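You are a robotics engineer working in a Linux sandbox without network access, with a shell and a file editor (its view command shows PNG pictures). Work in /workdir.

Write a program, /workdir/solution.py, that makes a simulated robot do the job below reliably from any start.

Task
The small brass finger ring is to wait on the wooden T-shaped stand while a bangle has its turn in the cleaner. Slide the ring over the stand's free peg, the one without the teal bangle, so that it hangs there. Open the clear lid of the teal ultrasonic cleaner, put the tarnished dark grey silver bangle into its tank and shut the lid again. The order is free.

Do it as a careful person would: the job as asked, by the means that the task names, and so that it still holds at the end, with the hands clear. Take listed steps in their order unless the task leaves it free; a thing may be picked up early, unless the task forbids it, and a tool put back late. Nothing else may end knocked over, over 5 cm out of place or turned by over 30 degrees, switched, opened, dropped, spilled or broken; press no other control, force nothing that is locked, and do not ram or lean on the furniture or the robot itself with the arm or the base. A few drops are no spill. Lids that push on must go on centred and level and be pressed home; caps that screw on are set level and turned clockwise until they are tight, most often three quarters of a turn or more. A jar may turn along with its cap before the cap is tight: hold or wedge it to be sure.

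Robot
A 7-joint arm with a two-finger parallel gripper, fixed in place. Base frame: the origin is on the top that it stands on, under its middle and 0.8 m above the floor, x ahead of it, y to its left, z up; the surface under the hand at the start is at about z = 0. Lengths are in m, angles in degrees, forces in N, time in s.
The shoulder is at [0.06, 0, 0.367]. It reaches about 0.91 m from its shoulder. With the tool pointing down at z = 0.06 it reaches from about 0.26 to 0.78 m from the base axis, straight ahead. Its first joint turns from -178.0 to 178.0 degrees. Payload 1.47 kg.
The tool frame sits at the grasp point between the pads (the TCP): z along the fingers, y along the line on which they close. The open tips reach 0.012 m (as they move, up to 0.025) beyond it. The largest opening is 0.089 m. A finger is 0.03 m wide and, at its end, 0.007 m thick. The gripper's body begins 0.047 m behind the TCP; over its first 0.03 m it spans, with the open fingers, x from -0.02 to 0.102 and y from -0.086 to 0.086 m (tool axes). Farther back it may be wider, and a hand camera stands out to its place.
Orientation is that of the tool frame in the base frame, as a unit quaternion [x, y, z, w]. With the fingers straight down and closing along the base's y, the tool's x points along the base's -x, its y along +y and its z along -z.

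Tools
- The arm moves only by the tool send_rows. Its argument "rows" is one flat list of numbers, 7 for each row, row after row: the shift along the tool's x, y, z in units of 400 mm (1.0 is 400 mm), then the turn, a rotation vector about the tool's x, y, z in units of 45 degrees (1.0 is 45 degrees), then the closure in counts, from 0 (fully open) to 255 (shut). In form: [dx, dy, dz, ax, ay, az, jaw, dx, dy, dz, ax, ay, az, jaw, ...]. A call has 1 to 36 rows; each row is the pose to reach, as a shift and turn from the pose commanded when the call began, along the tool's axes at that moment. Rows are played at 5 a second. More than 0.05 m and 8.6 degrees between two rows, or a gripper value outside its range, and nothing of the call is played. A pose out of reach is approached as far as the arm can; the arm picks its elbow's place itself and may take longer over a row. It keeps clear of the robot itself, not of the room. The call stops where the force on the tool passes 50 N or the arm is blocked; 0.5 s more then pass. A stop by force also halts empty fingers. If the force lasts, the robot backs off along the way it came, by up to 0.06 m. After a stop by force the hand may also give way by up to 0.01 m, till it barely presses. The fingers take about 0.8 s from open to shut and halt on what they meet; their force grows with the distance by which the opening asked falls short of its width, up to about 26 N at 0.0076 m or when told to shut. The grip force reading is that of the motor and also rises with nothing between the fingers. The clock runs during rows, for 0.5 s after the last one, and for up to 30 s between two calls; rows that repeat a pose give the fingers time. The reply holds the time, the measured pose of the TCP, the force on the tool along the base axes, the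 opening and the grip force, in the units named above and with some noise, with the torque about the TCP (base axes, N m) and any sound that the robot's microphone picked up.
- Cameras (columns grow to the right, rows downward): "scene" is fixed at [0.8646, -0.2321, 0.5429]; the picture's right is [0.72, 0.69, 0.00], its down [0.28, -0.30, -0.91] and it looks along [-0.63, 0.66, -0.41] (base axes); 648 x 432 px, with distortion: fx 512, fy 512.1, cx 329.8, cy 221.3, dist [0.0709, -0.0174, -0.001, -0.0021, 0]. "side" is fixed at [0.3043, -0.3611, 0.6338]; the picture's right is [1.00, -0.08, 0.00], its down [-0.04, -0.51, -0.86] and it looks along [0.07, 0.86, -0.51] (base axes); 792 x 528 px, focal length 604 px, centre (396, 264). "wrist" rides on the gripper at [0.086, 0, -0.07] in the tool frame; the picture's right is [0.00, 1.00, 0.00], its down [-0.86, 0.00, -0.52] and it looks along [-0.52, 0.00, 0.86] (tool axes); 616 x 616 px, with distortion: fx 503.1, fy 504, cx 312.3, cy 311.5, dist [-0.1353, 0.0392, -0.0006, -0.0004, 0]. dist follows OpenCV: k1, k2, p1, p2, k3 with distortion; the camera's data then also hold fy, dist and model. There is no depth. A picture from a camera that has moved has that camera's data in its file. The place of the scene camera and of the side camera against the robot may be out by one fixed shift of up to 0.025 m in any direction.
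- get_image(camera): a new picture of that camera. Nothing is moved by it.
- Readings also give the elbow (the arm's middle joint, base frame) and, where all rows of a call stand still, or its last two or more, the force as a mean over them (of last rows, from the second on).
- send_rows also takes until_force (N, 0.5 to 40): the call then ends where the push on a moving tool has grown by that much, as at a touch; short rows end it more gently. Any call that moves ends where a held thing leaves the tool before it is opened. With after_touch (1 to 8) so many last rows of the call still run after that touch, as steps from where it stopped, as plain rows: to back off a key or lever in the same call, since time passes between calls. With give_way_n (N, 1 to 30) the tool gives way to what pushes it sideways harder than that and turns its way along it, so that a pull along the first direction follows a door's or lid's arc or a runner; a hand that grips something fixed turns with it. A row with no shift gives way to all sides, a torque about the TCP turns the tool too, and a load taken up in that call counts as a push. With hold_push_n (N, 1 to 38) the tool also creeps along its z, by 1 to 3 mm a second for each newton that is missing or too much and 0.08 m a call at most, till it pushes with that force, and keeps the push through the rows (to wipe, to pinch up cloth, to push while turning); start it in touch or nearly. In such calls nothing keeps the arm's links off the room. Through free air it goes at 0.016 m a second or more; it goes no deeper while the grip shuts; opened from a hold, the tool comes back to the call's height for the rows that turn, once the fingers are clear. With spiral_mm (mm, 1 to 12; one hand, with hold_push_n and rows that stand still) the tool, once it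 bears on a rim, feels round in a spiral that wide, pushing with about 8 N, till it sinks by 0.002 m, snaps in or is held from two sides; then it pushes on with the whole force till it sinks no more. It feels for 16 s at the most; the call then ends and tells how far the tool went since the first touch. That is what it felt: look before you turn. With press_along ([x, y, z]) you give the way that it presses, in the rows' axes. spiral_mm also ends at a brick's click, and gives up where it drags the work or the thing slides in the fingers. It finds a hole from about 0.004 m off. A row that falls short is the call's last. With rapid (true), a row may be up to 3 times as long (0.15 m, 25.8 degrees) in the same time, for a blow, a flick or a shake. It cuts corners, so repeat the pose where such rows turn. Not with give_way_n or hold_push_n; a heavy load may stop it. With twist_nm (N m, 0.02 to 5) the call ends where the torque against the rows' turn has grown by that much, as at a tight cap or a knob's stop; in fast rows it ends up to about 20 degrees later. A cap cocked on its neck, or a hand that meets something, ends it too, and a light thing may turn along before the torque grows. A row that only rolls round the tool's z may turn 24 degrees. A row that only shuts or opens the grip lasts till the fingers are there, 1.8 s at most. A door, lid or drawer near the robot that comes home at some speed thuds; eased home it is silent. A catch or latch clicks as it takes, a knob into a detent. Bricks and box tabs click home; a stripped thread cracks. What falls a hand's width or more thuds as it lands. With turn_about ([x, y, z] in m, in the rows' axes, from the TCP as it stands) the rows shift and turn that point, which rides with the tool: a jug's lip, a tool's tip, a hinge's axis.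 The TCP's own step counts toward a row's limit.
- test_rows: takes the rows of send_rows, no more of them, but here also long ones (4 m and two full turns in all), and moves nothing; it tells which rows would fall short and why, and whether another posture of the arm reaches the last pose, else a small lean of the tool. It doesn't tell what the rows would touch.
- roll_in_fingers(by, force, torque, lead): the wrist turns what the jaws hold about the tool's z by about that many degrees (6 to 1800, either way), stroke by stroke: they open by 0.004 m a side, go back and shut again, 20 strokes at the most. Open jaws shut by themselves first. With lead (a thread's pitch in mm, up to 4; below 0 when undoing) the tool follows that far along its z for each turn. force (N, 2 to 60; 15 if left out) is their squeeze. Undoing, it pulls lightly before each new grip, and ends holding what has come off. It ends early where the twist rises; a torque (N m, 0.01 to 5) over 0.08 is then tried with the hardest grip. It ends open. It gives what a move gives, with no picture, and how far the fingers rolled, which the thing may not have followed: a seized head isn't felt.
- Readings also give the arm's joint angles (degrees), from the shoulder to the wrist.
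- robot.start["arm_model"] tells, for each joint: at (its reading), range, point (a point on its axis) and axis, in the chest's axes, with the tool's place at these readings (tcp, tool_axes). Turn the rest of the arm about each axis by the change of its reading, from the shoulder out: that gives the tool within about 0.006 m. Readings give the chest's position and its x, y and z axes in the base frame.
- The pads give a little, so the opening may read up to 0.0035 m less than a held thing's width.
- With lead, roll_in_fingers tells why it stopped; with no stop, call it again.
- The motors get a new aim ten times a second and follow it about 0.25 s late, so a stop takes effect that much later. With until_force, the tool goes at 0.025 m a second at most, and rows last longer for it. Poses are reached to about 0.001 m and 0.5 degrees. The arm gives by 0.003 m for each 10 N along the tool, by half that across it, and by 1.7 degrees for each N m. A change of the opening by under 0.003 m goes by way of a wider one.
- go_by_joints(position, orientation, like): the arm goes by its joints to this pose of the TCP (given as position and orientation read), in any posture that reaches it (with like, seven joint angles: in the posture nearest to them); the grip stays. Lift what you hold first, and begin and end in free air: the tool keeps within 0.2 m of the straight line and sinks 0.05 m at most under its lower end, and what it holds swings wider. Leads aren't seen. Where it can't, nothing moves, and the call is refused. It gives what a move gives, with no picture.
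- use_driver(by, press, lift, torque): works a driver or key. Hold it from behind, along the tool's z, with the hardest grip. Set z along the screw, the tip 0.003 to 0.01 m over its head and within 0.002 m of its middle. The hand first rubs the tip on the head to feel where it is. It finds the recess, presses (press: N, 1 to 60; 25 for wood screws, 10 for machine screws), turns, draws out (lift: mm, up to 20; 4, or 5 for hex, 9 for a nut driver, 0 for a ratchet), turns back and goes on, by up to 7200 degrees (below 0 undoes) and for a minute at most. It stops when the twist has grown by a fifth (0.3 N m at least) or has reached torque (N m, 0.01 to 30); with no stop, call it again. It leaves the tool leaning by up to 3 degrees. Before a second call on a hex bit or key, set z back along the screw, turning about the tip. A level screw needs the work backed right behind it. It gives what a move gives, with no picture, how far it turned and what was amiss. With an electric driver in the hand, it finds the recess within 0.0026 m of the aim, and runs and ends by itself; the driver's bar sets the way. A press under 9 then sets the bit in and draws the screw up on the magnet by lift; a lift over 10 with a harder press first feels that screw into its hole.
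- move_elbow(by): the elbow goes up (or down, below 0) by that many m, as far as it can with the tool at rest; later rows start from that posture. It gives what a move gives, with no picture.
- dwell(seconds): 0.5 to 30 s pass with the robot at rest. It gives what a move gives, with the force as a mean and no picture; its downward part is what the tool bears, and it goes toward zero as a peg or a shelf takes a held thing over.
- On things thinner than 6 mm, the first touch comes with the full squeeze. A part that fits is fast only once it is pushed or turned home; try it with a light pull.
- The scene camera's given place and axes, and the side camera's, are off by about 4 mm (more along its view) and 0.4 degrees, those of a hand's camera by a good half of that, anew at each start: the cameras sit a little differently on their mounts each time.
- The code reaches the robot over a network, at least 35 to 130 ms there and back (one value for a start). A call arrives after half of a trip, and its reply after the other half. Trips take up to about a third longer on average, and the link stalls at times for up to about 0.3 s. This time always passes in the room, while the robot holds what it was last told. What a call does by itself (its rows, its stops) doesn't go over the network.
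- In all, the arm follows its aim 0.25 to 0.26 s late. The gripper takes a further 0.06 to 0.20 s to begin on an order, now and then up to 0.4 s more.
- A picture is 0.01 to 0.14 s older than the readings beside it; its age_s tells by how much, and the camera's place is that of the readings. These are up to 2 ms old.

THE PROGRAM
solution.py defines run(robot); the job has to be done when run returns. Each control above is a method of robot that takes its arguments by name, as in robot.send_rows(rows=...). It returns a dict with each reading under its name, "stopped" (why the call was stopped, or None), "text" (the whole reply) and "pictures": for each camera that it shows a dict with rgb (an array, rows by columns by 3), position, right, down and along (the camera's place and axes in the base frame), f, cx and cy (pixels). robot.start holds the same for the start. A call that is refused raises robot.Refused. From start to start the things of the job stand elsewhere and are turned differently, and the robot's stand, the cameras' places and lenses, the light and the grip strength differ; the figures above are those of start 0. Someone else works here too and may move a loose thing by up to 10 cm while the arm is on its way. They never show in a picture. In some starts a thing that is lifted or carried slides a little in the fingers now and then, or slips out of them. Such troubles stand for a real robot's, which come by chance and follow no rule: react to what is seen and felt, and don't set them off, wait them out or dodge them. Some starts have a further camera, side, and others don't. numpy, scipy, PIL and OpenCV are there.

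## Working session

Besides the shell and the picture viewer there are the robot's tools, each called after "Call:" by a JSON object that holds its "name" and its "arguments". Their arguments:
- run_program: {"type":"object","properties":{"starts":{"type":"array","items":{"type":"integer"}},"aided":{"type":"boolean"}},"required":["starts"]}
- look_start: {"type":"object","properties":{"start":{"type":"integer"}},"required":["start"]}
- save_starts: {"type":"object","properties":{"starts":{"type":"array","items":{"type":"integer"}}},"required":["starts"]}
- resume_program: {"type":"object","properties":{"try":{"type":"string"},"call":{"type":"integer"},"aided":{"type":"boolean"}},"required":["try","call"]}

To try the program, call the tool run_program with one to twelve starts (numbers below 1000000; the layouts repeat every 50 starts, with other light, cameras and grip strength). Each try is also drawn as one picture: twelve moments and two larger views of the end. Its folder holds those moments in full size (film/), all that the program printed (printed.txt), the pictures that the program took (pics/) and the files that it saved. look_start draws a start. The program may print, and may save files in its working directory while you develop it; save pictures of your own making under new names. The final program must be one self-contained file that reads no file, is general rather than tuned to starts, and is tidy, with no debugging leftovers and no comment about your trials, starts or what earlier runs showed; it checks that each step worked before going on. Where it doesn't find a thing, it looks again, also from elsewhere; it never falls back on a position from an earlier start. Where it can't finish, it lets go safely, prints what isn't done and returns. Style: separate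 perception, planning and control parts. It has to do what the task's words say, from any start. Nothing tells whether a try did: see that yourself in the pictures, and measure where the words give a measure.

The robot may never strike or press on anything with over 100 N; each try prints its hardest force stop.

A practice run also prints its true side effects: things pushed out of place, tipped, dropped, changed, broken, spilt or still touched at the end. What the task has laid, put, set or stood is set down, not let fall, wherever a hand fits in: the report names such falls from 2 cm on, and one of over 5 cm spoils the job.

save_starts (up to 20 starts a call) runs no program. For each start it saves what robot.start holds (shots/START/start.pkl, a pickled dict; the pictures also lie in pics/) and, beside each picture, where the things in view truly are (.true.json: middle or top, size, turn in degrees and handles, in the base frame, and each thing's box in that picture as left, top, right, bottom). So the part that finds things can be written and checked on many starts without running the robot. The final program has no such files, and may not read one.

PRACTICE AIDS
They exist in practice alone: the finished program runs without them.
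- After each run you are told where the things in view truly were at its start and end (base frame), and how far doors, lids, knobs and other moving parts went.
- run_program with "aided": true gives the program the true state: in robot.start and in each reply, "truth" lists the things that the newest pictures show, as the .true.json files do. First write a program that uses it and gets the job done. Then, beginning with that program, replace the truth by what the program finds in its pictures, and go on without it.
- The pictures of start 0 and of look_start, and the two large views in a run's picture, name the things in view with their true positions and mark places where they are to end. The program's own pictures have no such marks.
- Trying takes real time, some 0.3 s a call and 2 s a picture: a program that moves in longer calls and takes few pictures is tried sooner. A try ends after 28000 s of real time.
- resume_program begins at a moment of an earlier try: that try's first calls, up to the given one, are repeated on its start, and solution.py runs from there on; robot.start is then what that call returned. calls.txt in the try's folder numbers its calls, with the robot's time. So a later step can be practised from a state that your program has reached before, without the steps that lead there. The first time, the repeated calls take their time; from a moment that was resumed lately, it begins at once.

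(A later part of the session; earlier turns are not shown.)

Call:
{"name": "run_program", "arguments": {"starts": [3,8,11,12,13,14]}}

```text
start 3: the program ran to its end; ended at 297 s after 155 calls; force stops 0; side effects: none; picture: runs/037_start3/film.png
truly, at the start (base frame, m): grimy brass ring middle [0.575, 0.049, 0.002], turned 104.0 degrees; right peg of the stand top [0.397, 0.43, 0.215], turned 0.0 degrees; cleaner's lid middle [0.51, 0.358, 0.095], turned to -0.0 degrees (shut 0.0, open 100.0); grimy silver bangle middle [0.502, -0.023, 0.002], turned -99.0 degrees; cleaner's tank top [0.51, 0.36, 0.035], turned 0.0 degrees; enamelled bangle middle [0.293, 0.444, 0.191], turned 0.0 degrees; display stand middle [0.343, 0.44, 0.114], turned 0.0 degrees; amber resin bead middle [0.194, 0.436, 0.012], turned 0.0 degrees; whole cowrie shell middle [0.209, 0.403, 0.005], turned -89.0 degrees; ground-open cowrie shell middle [0.202, 0.383, 0.006], turned -30.0 degrees; ground-open cowrie shell middle [0.191, 0.404, 0.005], turned -96.0 degrees; pliers handle middle [0.166, 0.447, 0.01], turned to -0.0 degrees (shut 0.0, open 26.0); spiral bead middle [0.161, 0.394, 0.006], turned -3.0 degrees; spiral bead earring middle [0.149, 0.392, 0.006], turned 0.0 degrees; head pin middle [0.181, 0.391, 0.001], turned 0.0 degrees; small wooden bead middle [0.194, 0.354, 0.003], turned -8.0 degrees
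truly, at the end (base frame, m): grimy brass ring middle [0.398, 0.429, 0.208], turned -1.0 degrees; right peg of the stand top [0.398, 0.43, 0.215], turned 0.0 degrees; cleaner's lid middle [0.51, 0.432, 0.161], turned to 97.5 degrees (shut 0.0, open 100.0); grimy silver bangle middle [0.502, -0.023, 0.002], turned -99.0 degrees; enamelled bangle middle [0.293, 0.444, 0.191], turned 0.0 degrees; display stand middle [0.343, 0.44, 0.114], turned 0.0 degrees; cleaner's time key middle [0.47, 0.28, 0.035], slid to -0.0 (shut 0.0, open 0.002); small glass bead middle [0.266, 0.332, 0.002], turned -21.0 degrees; small glass bead middle [0.256, 0.353, 0.002], turned -83.0 degrees; ear wire middle [0.245, 0.304, 0.001], turned -127.0 degrees; jump ring middle [0.245, 0.33, 0.0], turned 137.0 degrees; ultrasonic cleaner middle [0.51, 0.341, 0.046], turned 0.0 degrees; small wooden bead middle [0.245, 0.392, 0.002], turned -152.0 degrees; beaded ball middle [0.204, 0.26, 0.011], turned 32.0 degrees; ear wire middle [0.209, 0.326, 0.001], turned 0.0 degrees; earring hook middle [0.206, 0.307, 0.002], turned to -0.0 degrees (shut -100.0, open 100.0)
truly, parts that move: cleaner's lid turns from 0 (shut) to 100 (open) degrees: -0 at the start, -0 to 97.5 on the way, 97.5 at the end; pliers handle turns from 0 (shut) to 26 (open) degrees: -0 at the start, -0 to -0 on the way, -0 at the end; cleaner's time key slides from 0 (shut) to 2 (open) mm: -0 at the start, -0 to -0 on the way, -0 at the end; cleaner's start key slides from 0 (shut) to 2 (open) mm: -0 at the start, -0 to -0 on the way, -0 at the end; earring hook turns from -100 (shut) to 100 (open) degrees: -0 at the start, -0 to -0 on the way, -0 at the end; UV lamp's start key slides from 0 (shut) to 2 (open) mm: -0 at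 the start, -0 to -0 on the way, -0 at the end; UV lamp's drawer slides from 0 (shut) to 85 (open) mm: 0 at the start, 0 to 0 on the way, 0 at the end; polisher's switch turns from -10 (shut) to 10 (open) degrees: -10 at the start, -10 to -10 on the way, -10 at the end
let go at [-101.3  -26.5  141.6] [-180.    -0.2  -90.2]
check_hold: the ring slipped out of the fingers
result True

start 8: the program ran to its end; ended at 278 s after 141 calls; force stops 0; side effects: none; picture: runs/037_start8/film.png
truly, at the start (base frame, m): grimy brass ring middle [0.439, 0.167, 0.002], turned 11.0 degrees; right peg of the stand top [0.397, 0.43, 0.215], turned 0.0 degrees; cleaner's lid middle [0.51, 0.358, 0.095], turned to -0.0 degrees (shut 0.0, open 100.0); grimy silver bangle middle [0.589, 0.096, 0.002], turned 92.0 degrees; cleaner's tank top [0.51, 0.36, 0.035], turned 0.0 degrees; enamelled bangle middle [0.293, 0.444, 0.191], turned 0.0 degrees; abalone shell middle [0.104, 0.457, 0.008], turned 0.0 degrees; engraved barrel bead middle [0.114, 0.356, 0.006], turned -65.0 degrees; spiral bead earring middle [0.149, 0.392, 0.006], turned 0.0 degrees; wire hoop middle [0.072, 0.412, 0.004], turned 62.0 degrees; brooch needle middle [0.12, 0.383, 0.002], turned to -0.0 degrees (shut 0.0, open 120.0); wire hoop middle [0.073, 0.413, 0.003], turned 80.0 degrees; brooch needle middle [0.13, 0.408, 0.002], turned to -0.0 degrees (shut 0.0, open 120.0); spiral bead middle [0.161, 0.394, 0.006], turned -3.0 degrees; wire hoop middle [0.072, 0.411, 0.002], turned 65.0 degrees; pliers handle middle [0.166, 0.447, 0.01], turned to -0.0 degrees (shut 0.0, open 26.0)
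truly, at the end (base frame, m): grimy brass ring middle [0.337, 0.305, 0.002], turned -13.0 degrees; right peg of the stand top [0.338, 0.384, 0.216], turned -29.0 degrees; cleaner's lid middle [0.51, 0.432, 0.161], turned to 97.5 degrees (shut 0.0, open 100.0); grimy silver bangle middle [0.589, 0.096, 0.002], turned 92.0 degrees; cleaner's tank top [0.51, 0.36, 0.035], turned 0.0 degrees; cleaner's time key middle [0.47, 0.28, 0.035], slid to -0.0 (shut 0.0, open 0.002); cleaner's start key middle [0.55, 0.28, 0.035], slid to -0.0 (shut 0.0, open 0.002); findings dish middle [0.29, 0.16, 0.014], turned 0.0 degrees
truly, parts that move: cleaner's lid turns from 0 (shut) to 100 (open) degrees: -0 at the start, -0 to 97.5 on the way, 97.5 at the end; brooch needle turns from 0 (shut) to 120 (open) degrees: -0 at the start, -0 to -0 on the way, -0 at the end; brooch needle turns from 0 (shut) to 120 (open) degrees: -0 at the start, -0 to -0 on the way, -0 at the end; pliers handle turns from 0 (shut) to 26 (open) degrees: -0 at the start, -0 to -0 on the way, -0 at the end; cleaner's time key slides from 0 (shut) to 2 (open) mm: -0 at the start, -0 to -0 on the way, -0 at the end; cleaner's start key slides from 0 (shut) to 2 (open) mm: -0 at the start, -0 to -0 on the way, -0 at the end; earring hook turns from -100 (shut) to 100 (open) degrees: -0 at the start, -0 to -0 on the way, -0 at the end; UV lamp's start key slides from 0 (shut) to 2 (open) mm: -0 at the start, -0 to -0 on the way, -0 at the end
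let go at [-114.1  -13.8  140.7] [179.8   0.1 -89.8]
check_hold: the ring slipped out of the fingers
hang_ring: the hand met something above the ring
ring_hangs: there is no clear way to where the hand has to go
hang_ring: there is no clear way to where the hand has to go
ring_hangs: there is no clear way to where the hand has to go
hang_ring: there is no clear way to where the hand has to go
ring_hangs: there is no clear way to where the hand has to go
result False

start 11: the program ran to its end; ended at 298 s after 161 calls; force stops 0; side effects: none; picture: runs/037_start11/film.png
truly, at the start (base frame, m): grimy brass ring middle [0.604, 0.231, 0.002], turned -176.0 degrees; right peg of the stand top [0.497, 0.43, 0.215], turned 0.0 degrees; cleaner's lid middle [0.61, 0.358, 0.095], turned to -0.0 degrees (shut 0.0, open 100.0); grimy silver bangle middle [0.452, 0.26, 0.002], turned 110.0 degrees; enamelled bangle middle [0.393, 0.444, 0.191], turned 0.0 degrees
truly, at the end (base frame, m): grimy brass ring middle [0.497, 0.392, 0.011], turned -161.0 degrees; right peg of the stand top [0.497, 0.43, 0.215], turned 0.0 degrees; cleaner's lid middle [0.61, 0.433, 0.16], turned to 98.5 degrees (shut 0.0, open 100.0); grimy silver bangle middle [0.452, 0.26, 0.002], turned 110.0 degrees; enamelled bangle middle [0.393, 0.444, 0.191], turned 0.0 degrees; display stand middle [0.443, 0.44, 0.114], turned 0.0 degrees; cleaner's time key middle [0.57, 0.28, 0.035], slid to -0.0 (shut 0.0, open 0.002); small glass bead middle [0.366, 0.332, 0.002], turned -21.0 degrees; small glass bead middle [0.356, 0.353, 0.002], turned -83.0 degrees; ear wire middle [0.345, 0.304, 0.001], turned -127.0 degrees; jump ring middle [0.345, 0.33, 0.0], turned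 137.0 degrees; ultrasonic cleaner middle [0.61, 0.341, 0.046], turned 0.0 degrees; small wooden bead middle [0.345, 0.392, 0.002], turned -152.0 degrees; beaded ball middle [0.304, 0.26, 0.011], turned 32.0 degrees; ear wire middle [0.309, 0.326, 0.001], turned 0.0 degrees; earring hook middle [0.306, 0.307, 0.002], turned to -0.0 degrees (shut -100.0, open 100.0)
truly, parts that move: cleaner's lid turns from 0 (shut) to 100 (open) degrees: -0 at the start, -0 to 98.5 on the way, 98.5 at the end; pliers handle turns from 0 (shut) to 26 (open) degrees: -0 at the start, -0 to -0 on the way, -0 at the end; threaded glass bead turns from -152 (shut) to 168 (open) degrees: -0 at the start, -0 to -0 on the way, -0 at the end; earring hook turns from -100 (shut) to 100 (open) degrees: -0 at the start, -0 to -0 on the way, -0 at the end; cleaner's time key slides from 0 (shut) to 2 (open) mm: -0 at the start, -0 to -0 on the way, -0 at the end; cleaner's start key slides from 0 (shut) to 2 (open) mm: -0 at the start, -0 to -0 on the way, -0 at the end; UV lamp's start key slides from 0 (shut) to 2 (open) mm: -0 at the start, -0 to -0 on the way, -0 at the end; UV lamp's drawer slides from 0 (shut) to 85 (open) mm: 0 at the start, 0 to 0 on the way, 0 at the end
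let go at [-112.9   17.8  227.3] [175.3  70.  -93.8]
check_hold: the ring slipped out of the fingers
hang_ring: the ring lies where the hand cannot get at it
hang_ring: the ring lies where the hand cannot get at it
hang_ring: the ring lies where the hand cannot get at it
result False

start 12: the program ran to its end; ended at 300 s after 157 calls; force stops 0; side effects: none; picture: runs/037_start12/film.png
truly, at the start (base frame, m): grimy brass ring middle [0.732, 0.125, 0.002], turned 126.0 degrees; right peg of the stand top [0.497, 0.43, 0.215], turned 0.0 degrees; cleaner's lid middle [0.61, 0.358, 0.095], turned to -0.0 degrees (shut 0.0, open 100.0); grimy silver bangle middle [0.531, 0.099, 0.002], turned 77.0 degrees; cleaner's tank top [0.61, 0.36, 0.035], turned 0.0 degrees; findings dish middle [0.39, 0.16, 0.014], turned 0.0 degrees; ear wire middle [0.461, 0.125, 0.001], turned 64.0 degrees; small wooden bead middle [0.319, 0.152, 0.002], turned -113.0 degrees; small glass bead middle [0.336, 0.166, 0.002], turned 168.0 degrees; ear wire middle [0.291, 0.147, 0.001], turned 98.0 degrees; small wooden bead middle [0.317, 0.167, 0.002], turned 80.0 degrees; silver thread spool middle [0.259, 0.187, 0.012], turned -178.0 degrees
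truly, at the end (base frame, m): grimy brass ring middle [0.498, 0.428, 0.208], turned 0.0 degrees; right peg of the stand top [0.498, 0.43, 0.215], turned 0.0 degrees; cleaner's lid middle [0.61, 0.433, 0.161], turned to 98.4 degrees (shut 0.0, open 100.0); grimy silver bangle middle [0.531, 0.099, 0.002], turned 77.0 degrees; cleaner's tank top [0.61, 0.36, 0.035], turned 0.0 degrees; enamelled bangle middle [0.393, 0.444, 0.191], turned 0.0 degrees; display stand middle [0.443, 0.44, 0.114], turned 0.0 degrees; cleaner's time key middle [0.57, 0.28, 0.035], slid to -0.0 (shut 0.0, open 0.002); small glass bead middle [0.366, 0.332, 0.002], turned -21.0 degrees; small glass bead middle [0.356, 0.353, 0.002], turned -83.0 degrees; ear wire middle [0.345, 0.304, 0.001], turned -127.0 degrees; jump ring middle [0.345, 0.33, 0.0], turned 137.0 degrees; ultrasonic cleaner middle [0.61, 0.341, 0.046], turned 0.0 degrees; small wooden bead middle [0.345, 0.392, 0.002], turned -152.0 degrees; beaded ball middle [0.304, 0.26, 0.011], turned 32.0 degrees; ear wire middle [0.309, 0.326, 0.001], turned 0.0 degrees
truly, parts that move: cleaner's lid turns from 0 (shut) to 100 (open) degrees: -0 at the start, -0 to 98.4 on the way, 98.4 at the end; cleaner's time key slides from 0 (shut) to 2 (open) mm: -0 at the start, -0 to -0 on the way, -0 at the end; earring hook turns from -100 (shut) to 100 (open) degrees: -0 at the start, -0 to -0 on the way, -0 at the end; cleaner's start key slides from 0 (shut) to 2 (open) mm: -0 at the start, -0 to -0 on the way, -0 at the end; UV lamp's start key slides from 0 (shut) to 2 (open) mm: -0 at the start, -0 to -0 on the way, -0 at the end; UV lamp's drawer slides from 0 (shut) to 85 (open) mm: 0 at the start, 0 to 0 on the way, 0 at the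 end; polisher's switch turns from -10 (shut) to 10 (open) degrees: -10 at the start, -10 to -10 on the way, -10 at the end; pliers handle turns from 0 (shut) to 26 (open) degrees: -0 at the start, -0 to -0 on the way, -0 at the end
let go at [-160.1   24.7  124.9] [175.1  69.9 -94. ]
check_hold: the ring slipped out of the fingers
result True

start 13: the program ran to its end; ended at 683 s after 349 calls; force stops 0; side effects: none; picture: runs/037_start13/film.png
truly, at the start (base frame, m): grimy brass ring middle [0.578, 0.102, 0.002], turned -11.0 degrees; right peg of the stand top [0.397, 0.43, 0.215], turned 0.0 degrees; cleaner's lid middle [0.51, 0.358, 0.095], turned to -0.0 degrees (shut 0.0, open 100.0); grimy silver bangle middle [0.498, 0.145, 0.002], turned -174.0 degrees; cleaner's tank top [0.51, 0.36, 0.035], turned 0.0 degrees; enamelled bangle middle [0.293, 0.444, 0.191], turned 0.0 degrees; cleaner's time key middle [0.47, 0.28, 0.035], slid to -0.0 (shut 0.0, open 0.002); display stand middle [0.343, 0.44, 0.114], turned 0.0 degrees; ultrasonic cleaner middle [0.51, 0.341, 0.046], turned 0.0 degrees; cleaner's start key middle [0.55, 0.28, 0.035], slid to -0.0 (shut 0.0, open 0.002)
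truly, at the end (base frame, m): grimy brass ring middle [0.354, 0.394, 0.011], turned 5.0 degrees; right peg of the stand top [0.398, 0.431, 0.215], turned 1.0 degrees; cleaner's lid middle [0.51, 0.432, 0.161], turned to 97.6 degrees (shut 0.0, open 100.0); grimy silver bangle middle [0.498, 0.145, 0.002], turned -174.0 degrees; enamelled bangle middle [0.294, 0.444, 0.19], turned 10.0 degrees; display stand middle [0.344, 0.44, 0.114], turned 1.0 degrees; cleaner's time key middle [0.47, 0.28, 0.035], slid to -0.0 (shut 0.0, open 0.002); small glass bead middle [0.266, 0.332, 0.002], turned -21.0 degrees; small glass bead middle [0.256, 0.353, 0.002], turned -83.0 degrees; ear wire middle [0.245, 0.304, 0.001], turned -127.0 degrees; jump ring middle [0.245, 0.33, 0.0], turned 137.0 degrees; ultrasonic cleaner middle [0.51, 0.341, 0.046], turned 0.0 degrees; small wooden bead middle [0.245, 0.392, 0.002], turned -152.0 degrees; beaded ball middle [0.204, 0.26, 0.011], turned 32.0 degrees; ear wire middle [0.209, 0.326, 0.001], turned 0.0 degrees; earring hook middle [0.206, 0.307, 0.002], turned to -0.0 degrees (shut -100.0, open 100.0)
truly, parts that move: cleaner's lid turns from 0 (shut) to 100 (open) degrees: -0 at the start, -0 to 97.6 on the way, 97.6 at the end; cleaner's time key slides from 0 (shut) to 2 (open) mm: -0 at the start, -0 to -0 on the way, -0 at the end; cleaner's start key slides from 0 (shut) to 2 (open) mm: -0 at the start, -0 to -0 on the way, -0 at the end; earring hook turns from -100 (shut) to 100 (open) degrees: -0 at the start, -0 to -0 on the way, -0 at the end; UV lamp's start key slides from 0 (shut) to 2 (open) mm: -0 at the start, -0 to -0 on the way, -0 at the end; UV lamp's drawer slides from 0 (shut) to 85 (open) mm: 0 at the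 start, 0 to 0 on the way, 0 at the end; polisher's switch turns from -10 (shut) to 10 (open) degrees: -10 at the start, -10 to -10 on the way, -10 at the end; pliers handle turns from 0 (shut) to 26 (open) degrees: -0 at the start, -0 to -0 on the way, -0 at the end
let go at [-172.5   45.1  104.4] [175.8  70.  -93.8]
check_hold: the ring slipped out of the fingers
hang_ring: there is no clear way to where the hand has to go
hang_ring: stopped in row 4: the held thing left the tool; the commanded pose is now the measured one
check_hold: the ring slipped out of the fingers
go_to: there is no clear way to where the hand has to go
inspect: there is no clear way to where the hand has to go
hang_ring: the ring is not in sight
result False

start 14: the program ran to its end; ended at 347 s after 181 calls; force stops 0; side effects: none; picture: runs/037_start14/film.png
truly, at the start (base frame, m): grimy brass ring middle [0.537, 0.02, 0.002], turned 158.0 degrees; right peg of the stand top [0.497, 0.43, 0.215], turned 0.0 degrees; cleaner's lid middle [0.61, 0.358, 0.095], turned to -0.0 degrees (shut 0.0, open 100.0); grimy silver bangle middle [0.603, -0.032, 0.002], turned -154.0 degrees; cleaner's tank top [0.61, 0.36, 0.035], turned 0.0 degrees; enamelled bangle middle [0.393, 0.444, 0.191], turned 0.0 degrees; engraved barrel bead middle [0.186, 0.339, 0.005], turned 99.0 degrees; zigzag tube bead middle [0.181, 0.316, 0.005], turned 60.0 degrees; zigzag tube bead middle [0.183, 0.325, 0.004], turned 71.0 degrees; engraved barrel bead middle [0.214, 0.356, 0.006], turned -65.0 degrees; zigzag tube bead middle [0.195, 0.313, 0.005], turned 80.0 degrees; zigzag tube bead middle [0.195, 0.322, 0.004], turned -173.0 degrees; zigzag tube bead middle [0.186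, 0.308, 0.004], turned 105.0 degrees; twisted glass bead middle [0.148, 0.299, 0.005], turned 162.0 degrees; striped glass pendant middle [0.139, 0.322, 0.004], turned 8.0 degrees; large crystal bead middle [0.12, 0.33, 0.005], turned 140.0 degrees
truly, at the end (base frame, m): grimy brass ring middle [0.465, 0.392, 0.011], turned -171.0 degrees; right peg of the stand top [0.497, 0.43, 0.215], turned 0.0 degrees; cleaner's lid middle [0.61, 0.433, 0.161], turned to 98.1 degrees (shut 0.0, open 100.0); grimy silver bangle middle [0.603, -0.032, 0.002], turned -154.0 degrees; enamelled bangle middle [0.393, 0.444, 0.191], turned 0.0 degrees; display stand middle [0.443, 0.44, 0.114], turned 0.0 degrees; cleaner's time key middle [0.57, 0.28, 0.035], slid to -0.0 (shut 0.0, open 0.002); small glass bead middle [0.366, 0.332, 0.002], turned -21.0 degrees; small glass bead middle [0.356, 0.353, 0.002], turned -83.0 degrees; ear wire middle [0.345, 0.304, 0.001], turned -127.0 degrees; jump ring middle [0.345, 0.33, 0.0], turned 137.0 degrees; ultrasonic cleaner middle [0.61, 0.341, 0.046], turned 0.0 degrees; small wooden bead middle [0.345, 0.392, 0.002], turned -152.0 degrees; beaded ball middle [0.304, 0.26, 0.011], turned 32.0 degrees; ear wire middle [0.309, 0.326, 0.001], turned 0.0 degrees; earring hook middle [0.306, 0.307, 0.002], turned to -0.0 degrees (shut -100.0, open 100.0)
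truly, parts that move: cleaner's lid turns from 0 (shut) to 100 (open) degrees: -0 at the start, -0 to 98.1 on the way, 98.1 at the end; threaded glass bead turns from -152 (shut) to 168 (open) degrees: -0 at the start, -0 to -0 on the way, -0 at the end; threaded crystal bead turns from -205 (shut) to 115 (open) degrees: -0 at the start, -0 to -0 on the way, -0 at the end; earring hook turns from -100 (shut) to 100 (open) degrees: -0 at the start, -0 to -0 on the way, -0 at the end; cleaner's time key slides from 0 (shut) to 2 (open) mm: -0 at the start, -0 to -0 on the way, -0 at the end; cleaner's start key slides from 0 (shut) to 2 (open) mm: -0 at the start, -0 to -0 on the way, -0 at the end; UV lamp's start key slides from 0 (shut) to 2 (open) mm: -0 at the start, -0 to -0 on the way, -0 at the end; UV lamp's drawer slides from 0 (shut) to 85 (open) mm: 0 at the start, 0 to 0 on the way, 0 at the end
let go at [-138.8   40.9  114.8] [174.7  70.2 -94.7]
check_hold: the ring slipped out of the fingers
hang_ring: the ring lies where the hand cannot get at it
hang_ring: the ring lies where the hand cannot get at it
hang_ring: the ring lies where the hand cannot get at it
result False
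```

```bash
cd /workdir && ls runs | tail -20 && cat runs/037_start8/dev.txt | head -120
```

```text
034_start11
034_start13
034_start14
034_start16
034_start3
034_start8
035_start11
035_start13
035_start14
035_start16
035_start3
035_start8
036_start30
036_start60
037_start11
037_start12
037_start13
037_start14
037_start3
037_start8
    travel [340.3 281.1 414.2] [180.  -40.1  45. ] [ 45. -44.   0. 157.  -0.  27.   0.] legs 2
mount [-1.1 -1.9  4.9] [ 0.  -0.1 -0.2] 0.79
    travel [339.2 278.5 418.8] [179.9 -40.1  44.9] [ 45. -45.   0. 156.  -0.  28.   0.] legs 1
    ring [0.4397 0.1686 0.002 ] strength 1.01 support 1.00 96 [0.089 0.051] mismatch 0.44
    bangle [0.5896 0.097  0.002 ] strength 0.21 support 1.00 67 [0.024 0.015] mismatch 0.47
    travel [441.  101.6 418.8] [179.9 -40.1  14.9] [ 15. -45.   0. 156.  -0.  28.   0.] legs 1
    ring [0.4409 0.1676 0.002 ] strength 1.10 support 1.00 96 [0.092 0.054] mismatch 0.39
    bangle [0.5908 0.0959 0.002 ] strength 0.50 support 1.00 96 [0.022 0.014] mismatch 0.42
cleaner 0.82 0.82 340
stand 0.93 0.98 366
    travel [510.3 325.  245.2] [179.9 -13.1 -98.9] [ 41.  28.  -2.  91.  -8.  71. 141.] legs 3
  cleaner [510.  359.1  -0.3] [-0.   0.  -0.1] support 0.80 319
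    swings [(0, 0, 0.141), (0, 15, 0.16), (0, 25, 0.185)]
    travel [509.7 209.4 186.4] [-100.     0.    -0.1] [ -7.  34.   4. 122.  82.  80. -66.] legs 4
      trim [-0.5  0.8 -0.5] 0.24
      trim [ 0.4 -0.7  0.7] 0.34
      trim [ 0.6  0.3 -0.9] 0.25
      trim [-0.7 -0.4  0.1] 0.34
      trim [-0.   0.1  0.2] 0.34
    lid at 97.6 [ 53.1  41.9 -10.   71.7   0.9  72.5  45.2] [-0.9 -0.8 -0. ]
    travel [347.6 310.7 260.8] [-176.2  -70.3   86.5] [  22.   -4.   -0.  154.   98.   62. -147.] legs 4
  stand [340.1 442.    2.2] [0.3 1.4 0.1] support 0.95 469
    teal 0.98 0.00
    travel [456.  133.2 202.2] [179.9 -31.1 113.8] [   4.    9.    1.  130.   35.   57. -133.] legs 2
    ring [0.4383 0.168  0.002 ] strength 1.55 support 1.00 96 [0.129 0.067] mismatch 0.11
    travel [471.5  92.1 188.3] [179.8   3.9 -66.1] [ 11.   4.  -0. 137.   6.  40.  73.] legs 4
    ring [0.4383 0.168  0.002 ] strength 1.57 support 1.00 96 [0.129 0.067] mismatch 0.11
    ring [0.4395 0.1658 0.002 ] strength 1.53 support 0.97 96 [0.127 0.065] mismatch 0.11
    reach (285, 0, 0.0325, 0.024, True) cost 0.17
    travel [438.3 168.  164.6] [-180.    0.  -75.] [ 25.   6.  -1. 140.   0.  34.  99.] legs 1
    ring [0.4392 0.1666 0.002 ] strength 1.91 support 0.96 96 [0.142 0.075] mismatch 0.27
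    ring [0.4391 0.1667 0.002 ] strength 1.91 support 0.91 96 [0.143 0.075] mismatch 0.28
      trim [-0.   0.2 -0. ] 0.21
    touch [-0.4  0.   0.1] growth 0.0004
    gripped 0.0242 10.8 [-0.4  0.  -0.3]
      low 0.035 0 (0.1, 0.9) 6 room 0.014 doubt 0
    rim touch [ 0.3  0.2 -0.2] 0.0242 10.5
let go at [-114.1  -13.8  140.7] [179.8   0.1 -89.8]
check_hold: the ring slipped out of the fingers
== hang_ring
    travel [346.9 310.5 261.3] [-175.7  -70.3   86.1] [  22.   -4.   -0.  154.   98.   63. -147.] legs 5
  stand [339.8 442.1   2. ] [0.3 1.5 0.1] support 0.94 469
    teal 0.99 0.00
    travel [424.  318.8 200.2] [179.9 -31.1 135.7] [  27.   19.    2.  117.   34.   59. -128.] legs 2
    ring [0.3857 0.3514 0.002 ] strength 1.63 support 1.00 96 [0.132 0.068] mismatch 0.14
    ring [0.3861 0.351  0.0183] strength 1.40 support 0.58 96 [0.124 0.066] mismatch 0.07
    travel [388.3 268.6 188.3] [179.8   3.9 -87.9] [ 38.   3.  -0. 139.   6.  35. 122.] legs 5
    ring [0.3857 0.3514 0.002 ] strength 1.66 support 1.00 96 [0.132 0.068] mismatch 0.14
    ring [0.3861 0.351  0.0183] strength 1.40 support 0.58 96 [0.124 0.066] mismatch 0.07
    ring [0.3866 0.349  0.002 ] strength 1.62 support 0.92 96 [0.127 0.061] mismatch 0.14
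    ring [0.387  0.3377 0.0182] strength 0.78 support 0.50 96 [0.117 0.06 ] mismatch 0.14
    reach (210, 0, 0.0325, 0.024, True) cost 3.17
    travel [376.1 345.9 164.6] [-180.   -0. -150.] [  18.   17.   30.  128.  -13.   38. -153.] legs 5
    ring [0.386  0.3502 0.002 ] strength 1.87 support 0.93 96 [0.137 0.061] mismatch 0.23
    ring [0.3863 0.3502 0.002 ] strength 1.99 support 0.94 96 [0.133 0.062] mismatch 0.18
      trim [ 0.2  0.1 -0. ] 0.23
    touch [-0.1  0.5  0.3] growth 0.0004
    gripped 0.024 9.5 [-0.3  0.4  0. ]
      low 0.035 0 (0.1, 0.9) 3 room 0.008 doubt 1
      low 0.035 0 (0, 0.5) 3 room 0.007 doubt 2
      low 0.035 0 (0.5, 1) 3 room 0.010 doubt 1
      low 0.035 -360.0 (0.1, 0.9) 16 room -0.027 doubt 19
      low 0.035 -360.0 (0, 0.5) 16 room -0.022 doubt 15
      low 0.035 -360.0 (0.5, 1) 16 room -0.022 doubt 12
      low 0.06 0 (0.1, 0.9) 3 room 0.006 doubt 1
      low 0.06 0 (0, 0.5) 3 room 0.007 doubt 1
      low 0.06 0 (0.5, 1) 3 room 0.010 doubt 0
      low 0.06 -360.0 (0.1, 0.9) 16 room -0.027 doubt 2
      low 0.06 -360.0 (0, 0.5) 16 room -0.022 doubt 2
      low 0.06 -360.0 (0.5, 1) 16 room -0.022 doubt 2
      low 0.035 0 (0.1, 0.9) 3 room 0.009 doubt 0
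    travel [366.3 279.  202.3] [179.9 -31.1 137.6] [  28.    8.    1.  131.   35.   57. -133.] legs 1
    ring [0.3361 0.3053 0.002 ] strength 1.65 support 1.00 96 [0.13  0.067] mismatch 0.13
    travel [339.8 222.5 188.3] [179.8   3.9 -87.2] [ 37.  -8.   0. 153.   6.  34. 120.] legs 5
    ring [0.3361 0.3053 0.002 ] strength 1.64 support 1.00 96 [0.13  0.067] mismatch 0.13
    ring [0.3372 0.303  0.002 ] strength 1.57 support 0.92 96 [0.123 0.062] mismatch 0.11
    reach (270, 0, 0.0325, 0.024, True) cost 0.12
    travel [336.1 305.3 164.6] [-180.    0.  -90.] [ 48.   6.  -1. 141.   0.  34. 138.] legs 1
hang_ring: the hand met something above the ring
    travel [346.9 310.6 261.2] [-175.6  -70.3   86. ] [  22.   -4.   -0.  154.   98.   63. -147.] legs 5
  stand [338.9 441.2   1.4] [0.5 0.8 0.2] support 0.05 469
    travel [339.2 278.5 418.8] [179.9 -40.1  44.9] [ 45. -45.   0. 156.  -0.  28.   0.] legs 3
    ring [0.3383 0.3066 0.002 ] strength 1.05 support 1.00 96 [0.086 0.047] mismatch 0.49
    ring [0.226  0.5163 0.002 ] strength 0.35 support 0.21 96 [-0.013 -0.072] mismatch 2.37
    bangle [0.5901 0.0977 0.002 ] strength 0.21 support 1.00 64 [0.024 0.013] mismatch 0.42
    travel [441.  101.6 418.8] [179.9 -40.1  14.9] [ 15. -45.   0. 156.  -0.  28.   0.] legs 1
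    bangle [0.5915 0.0967 0.002 ] strength 0.50 support 0.97 96 [0.022 0.014] mismatch 0.43
cleaner 0.99 0.81 338
stand 0.89 0.94 296
ring_hangs: there is no clear way to where the hand has to go
hang_ring: there is no clear way to where the hand has to go
ring_hangs: there is no clear way to where the hand has to go
hang_ring: there is no clear way to where the hand has to go
ring_hangs: there is no clear way to where the hand has to go
result False
```

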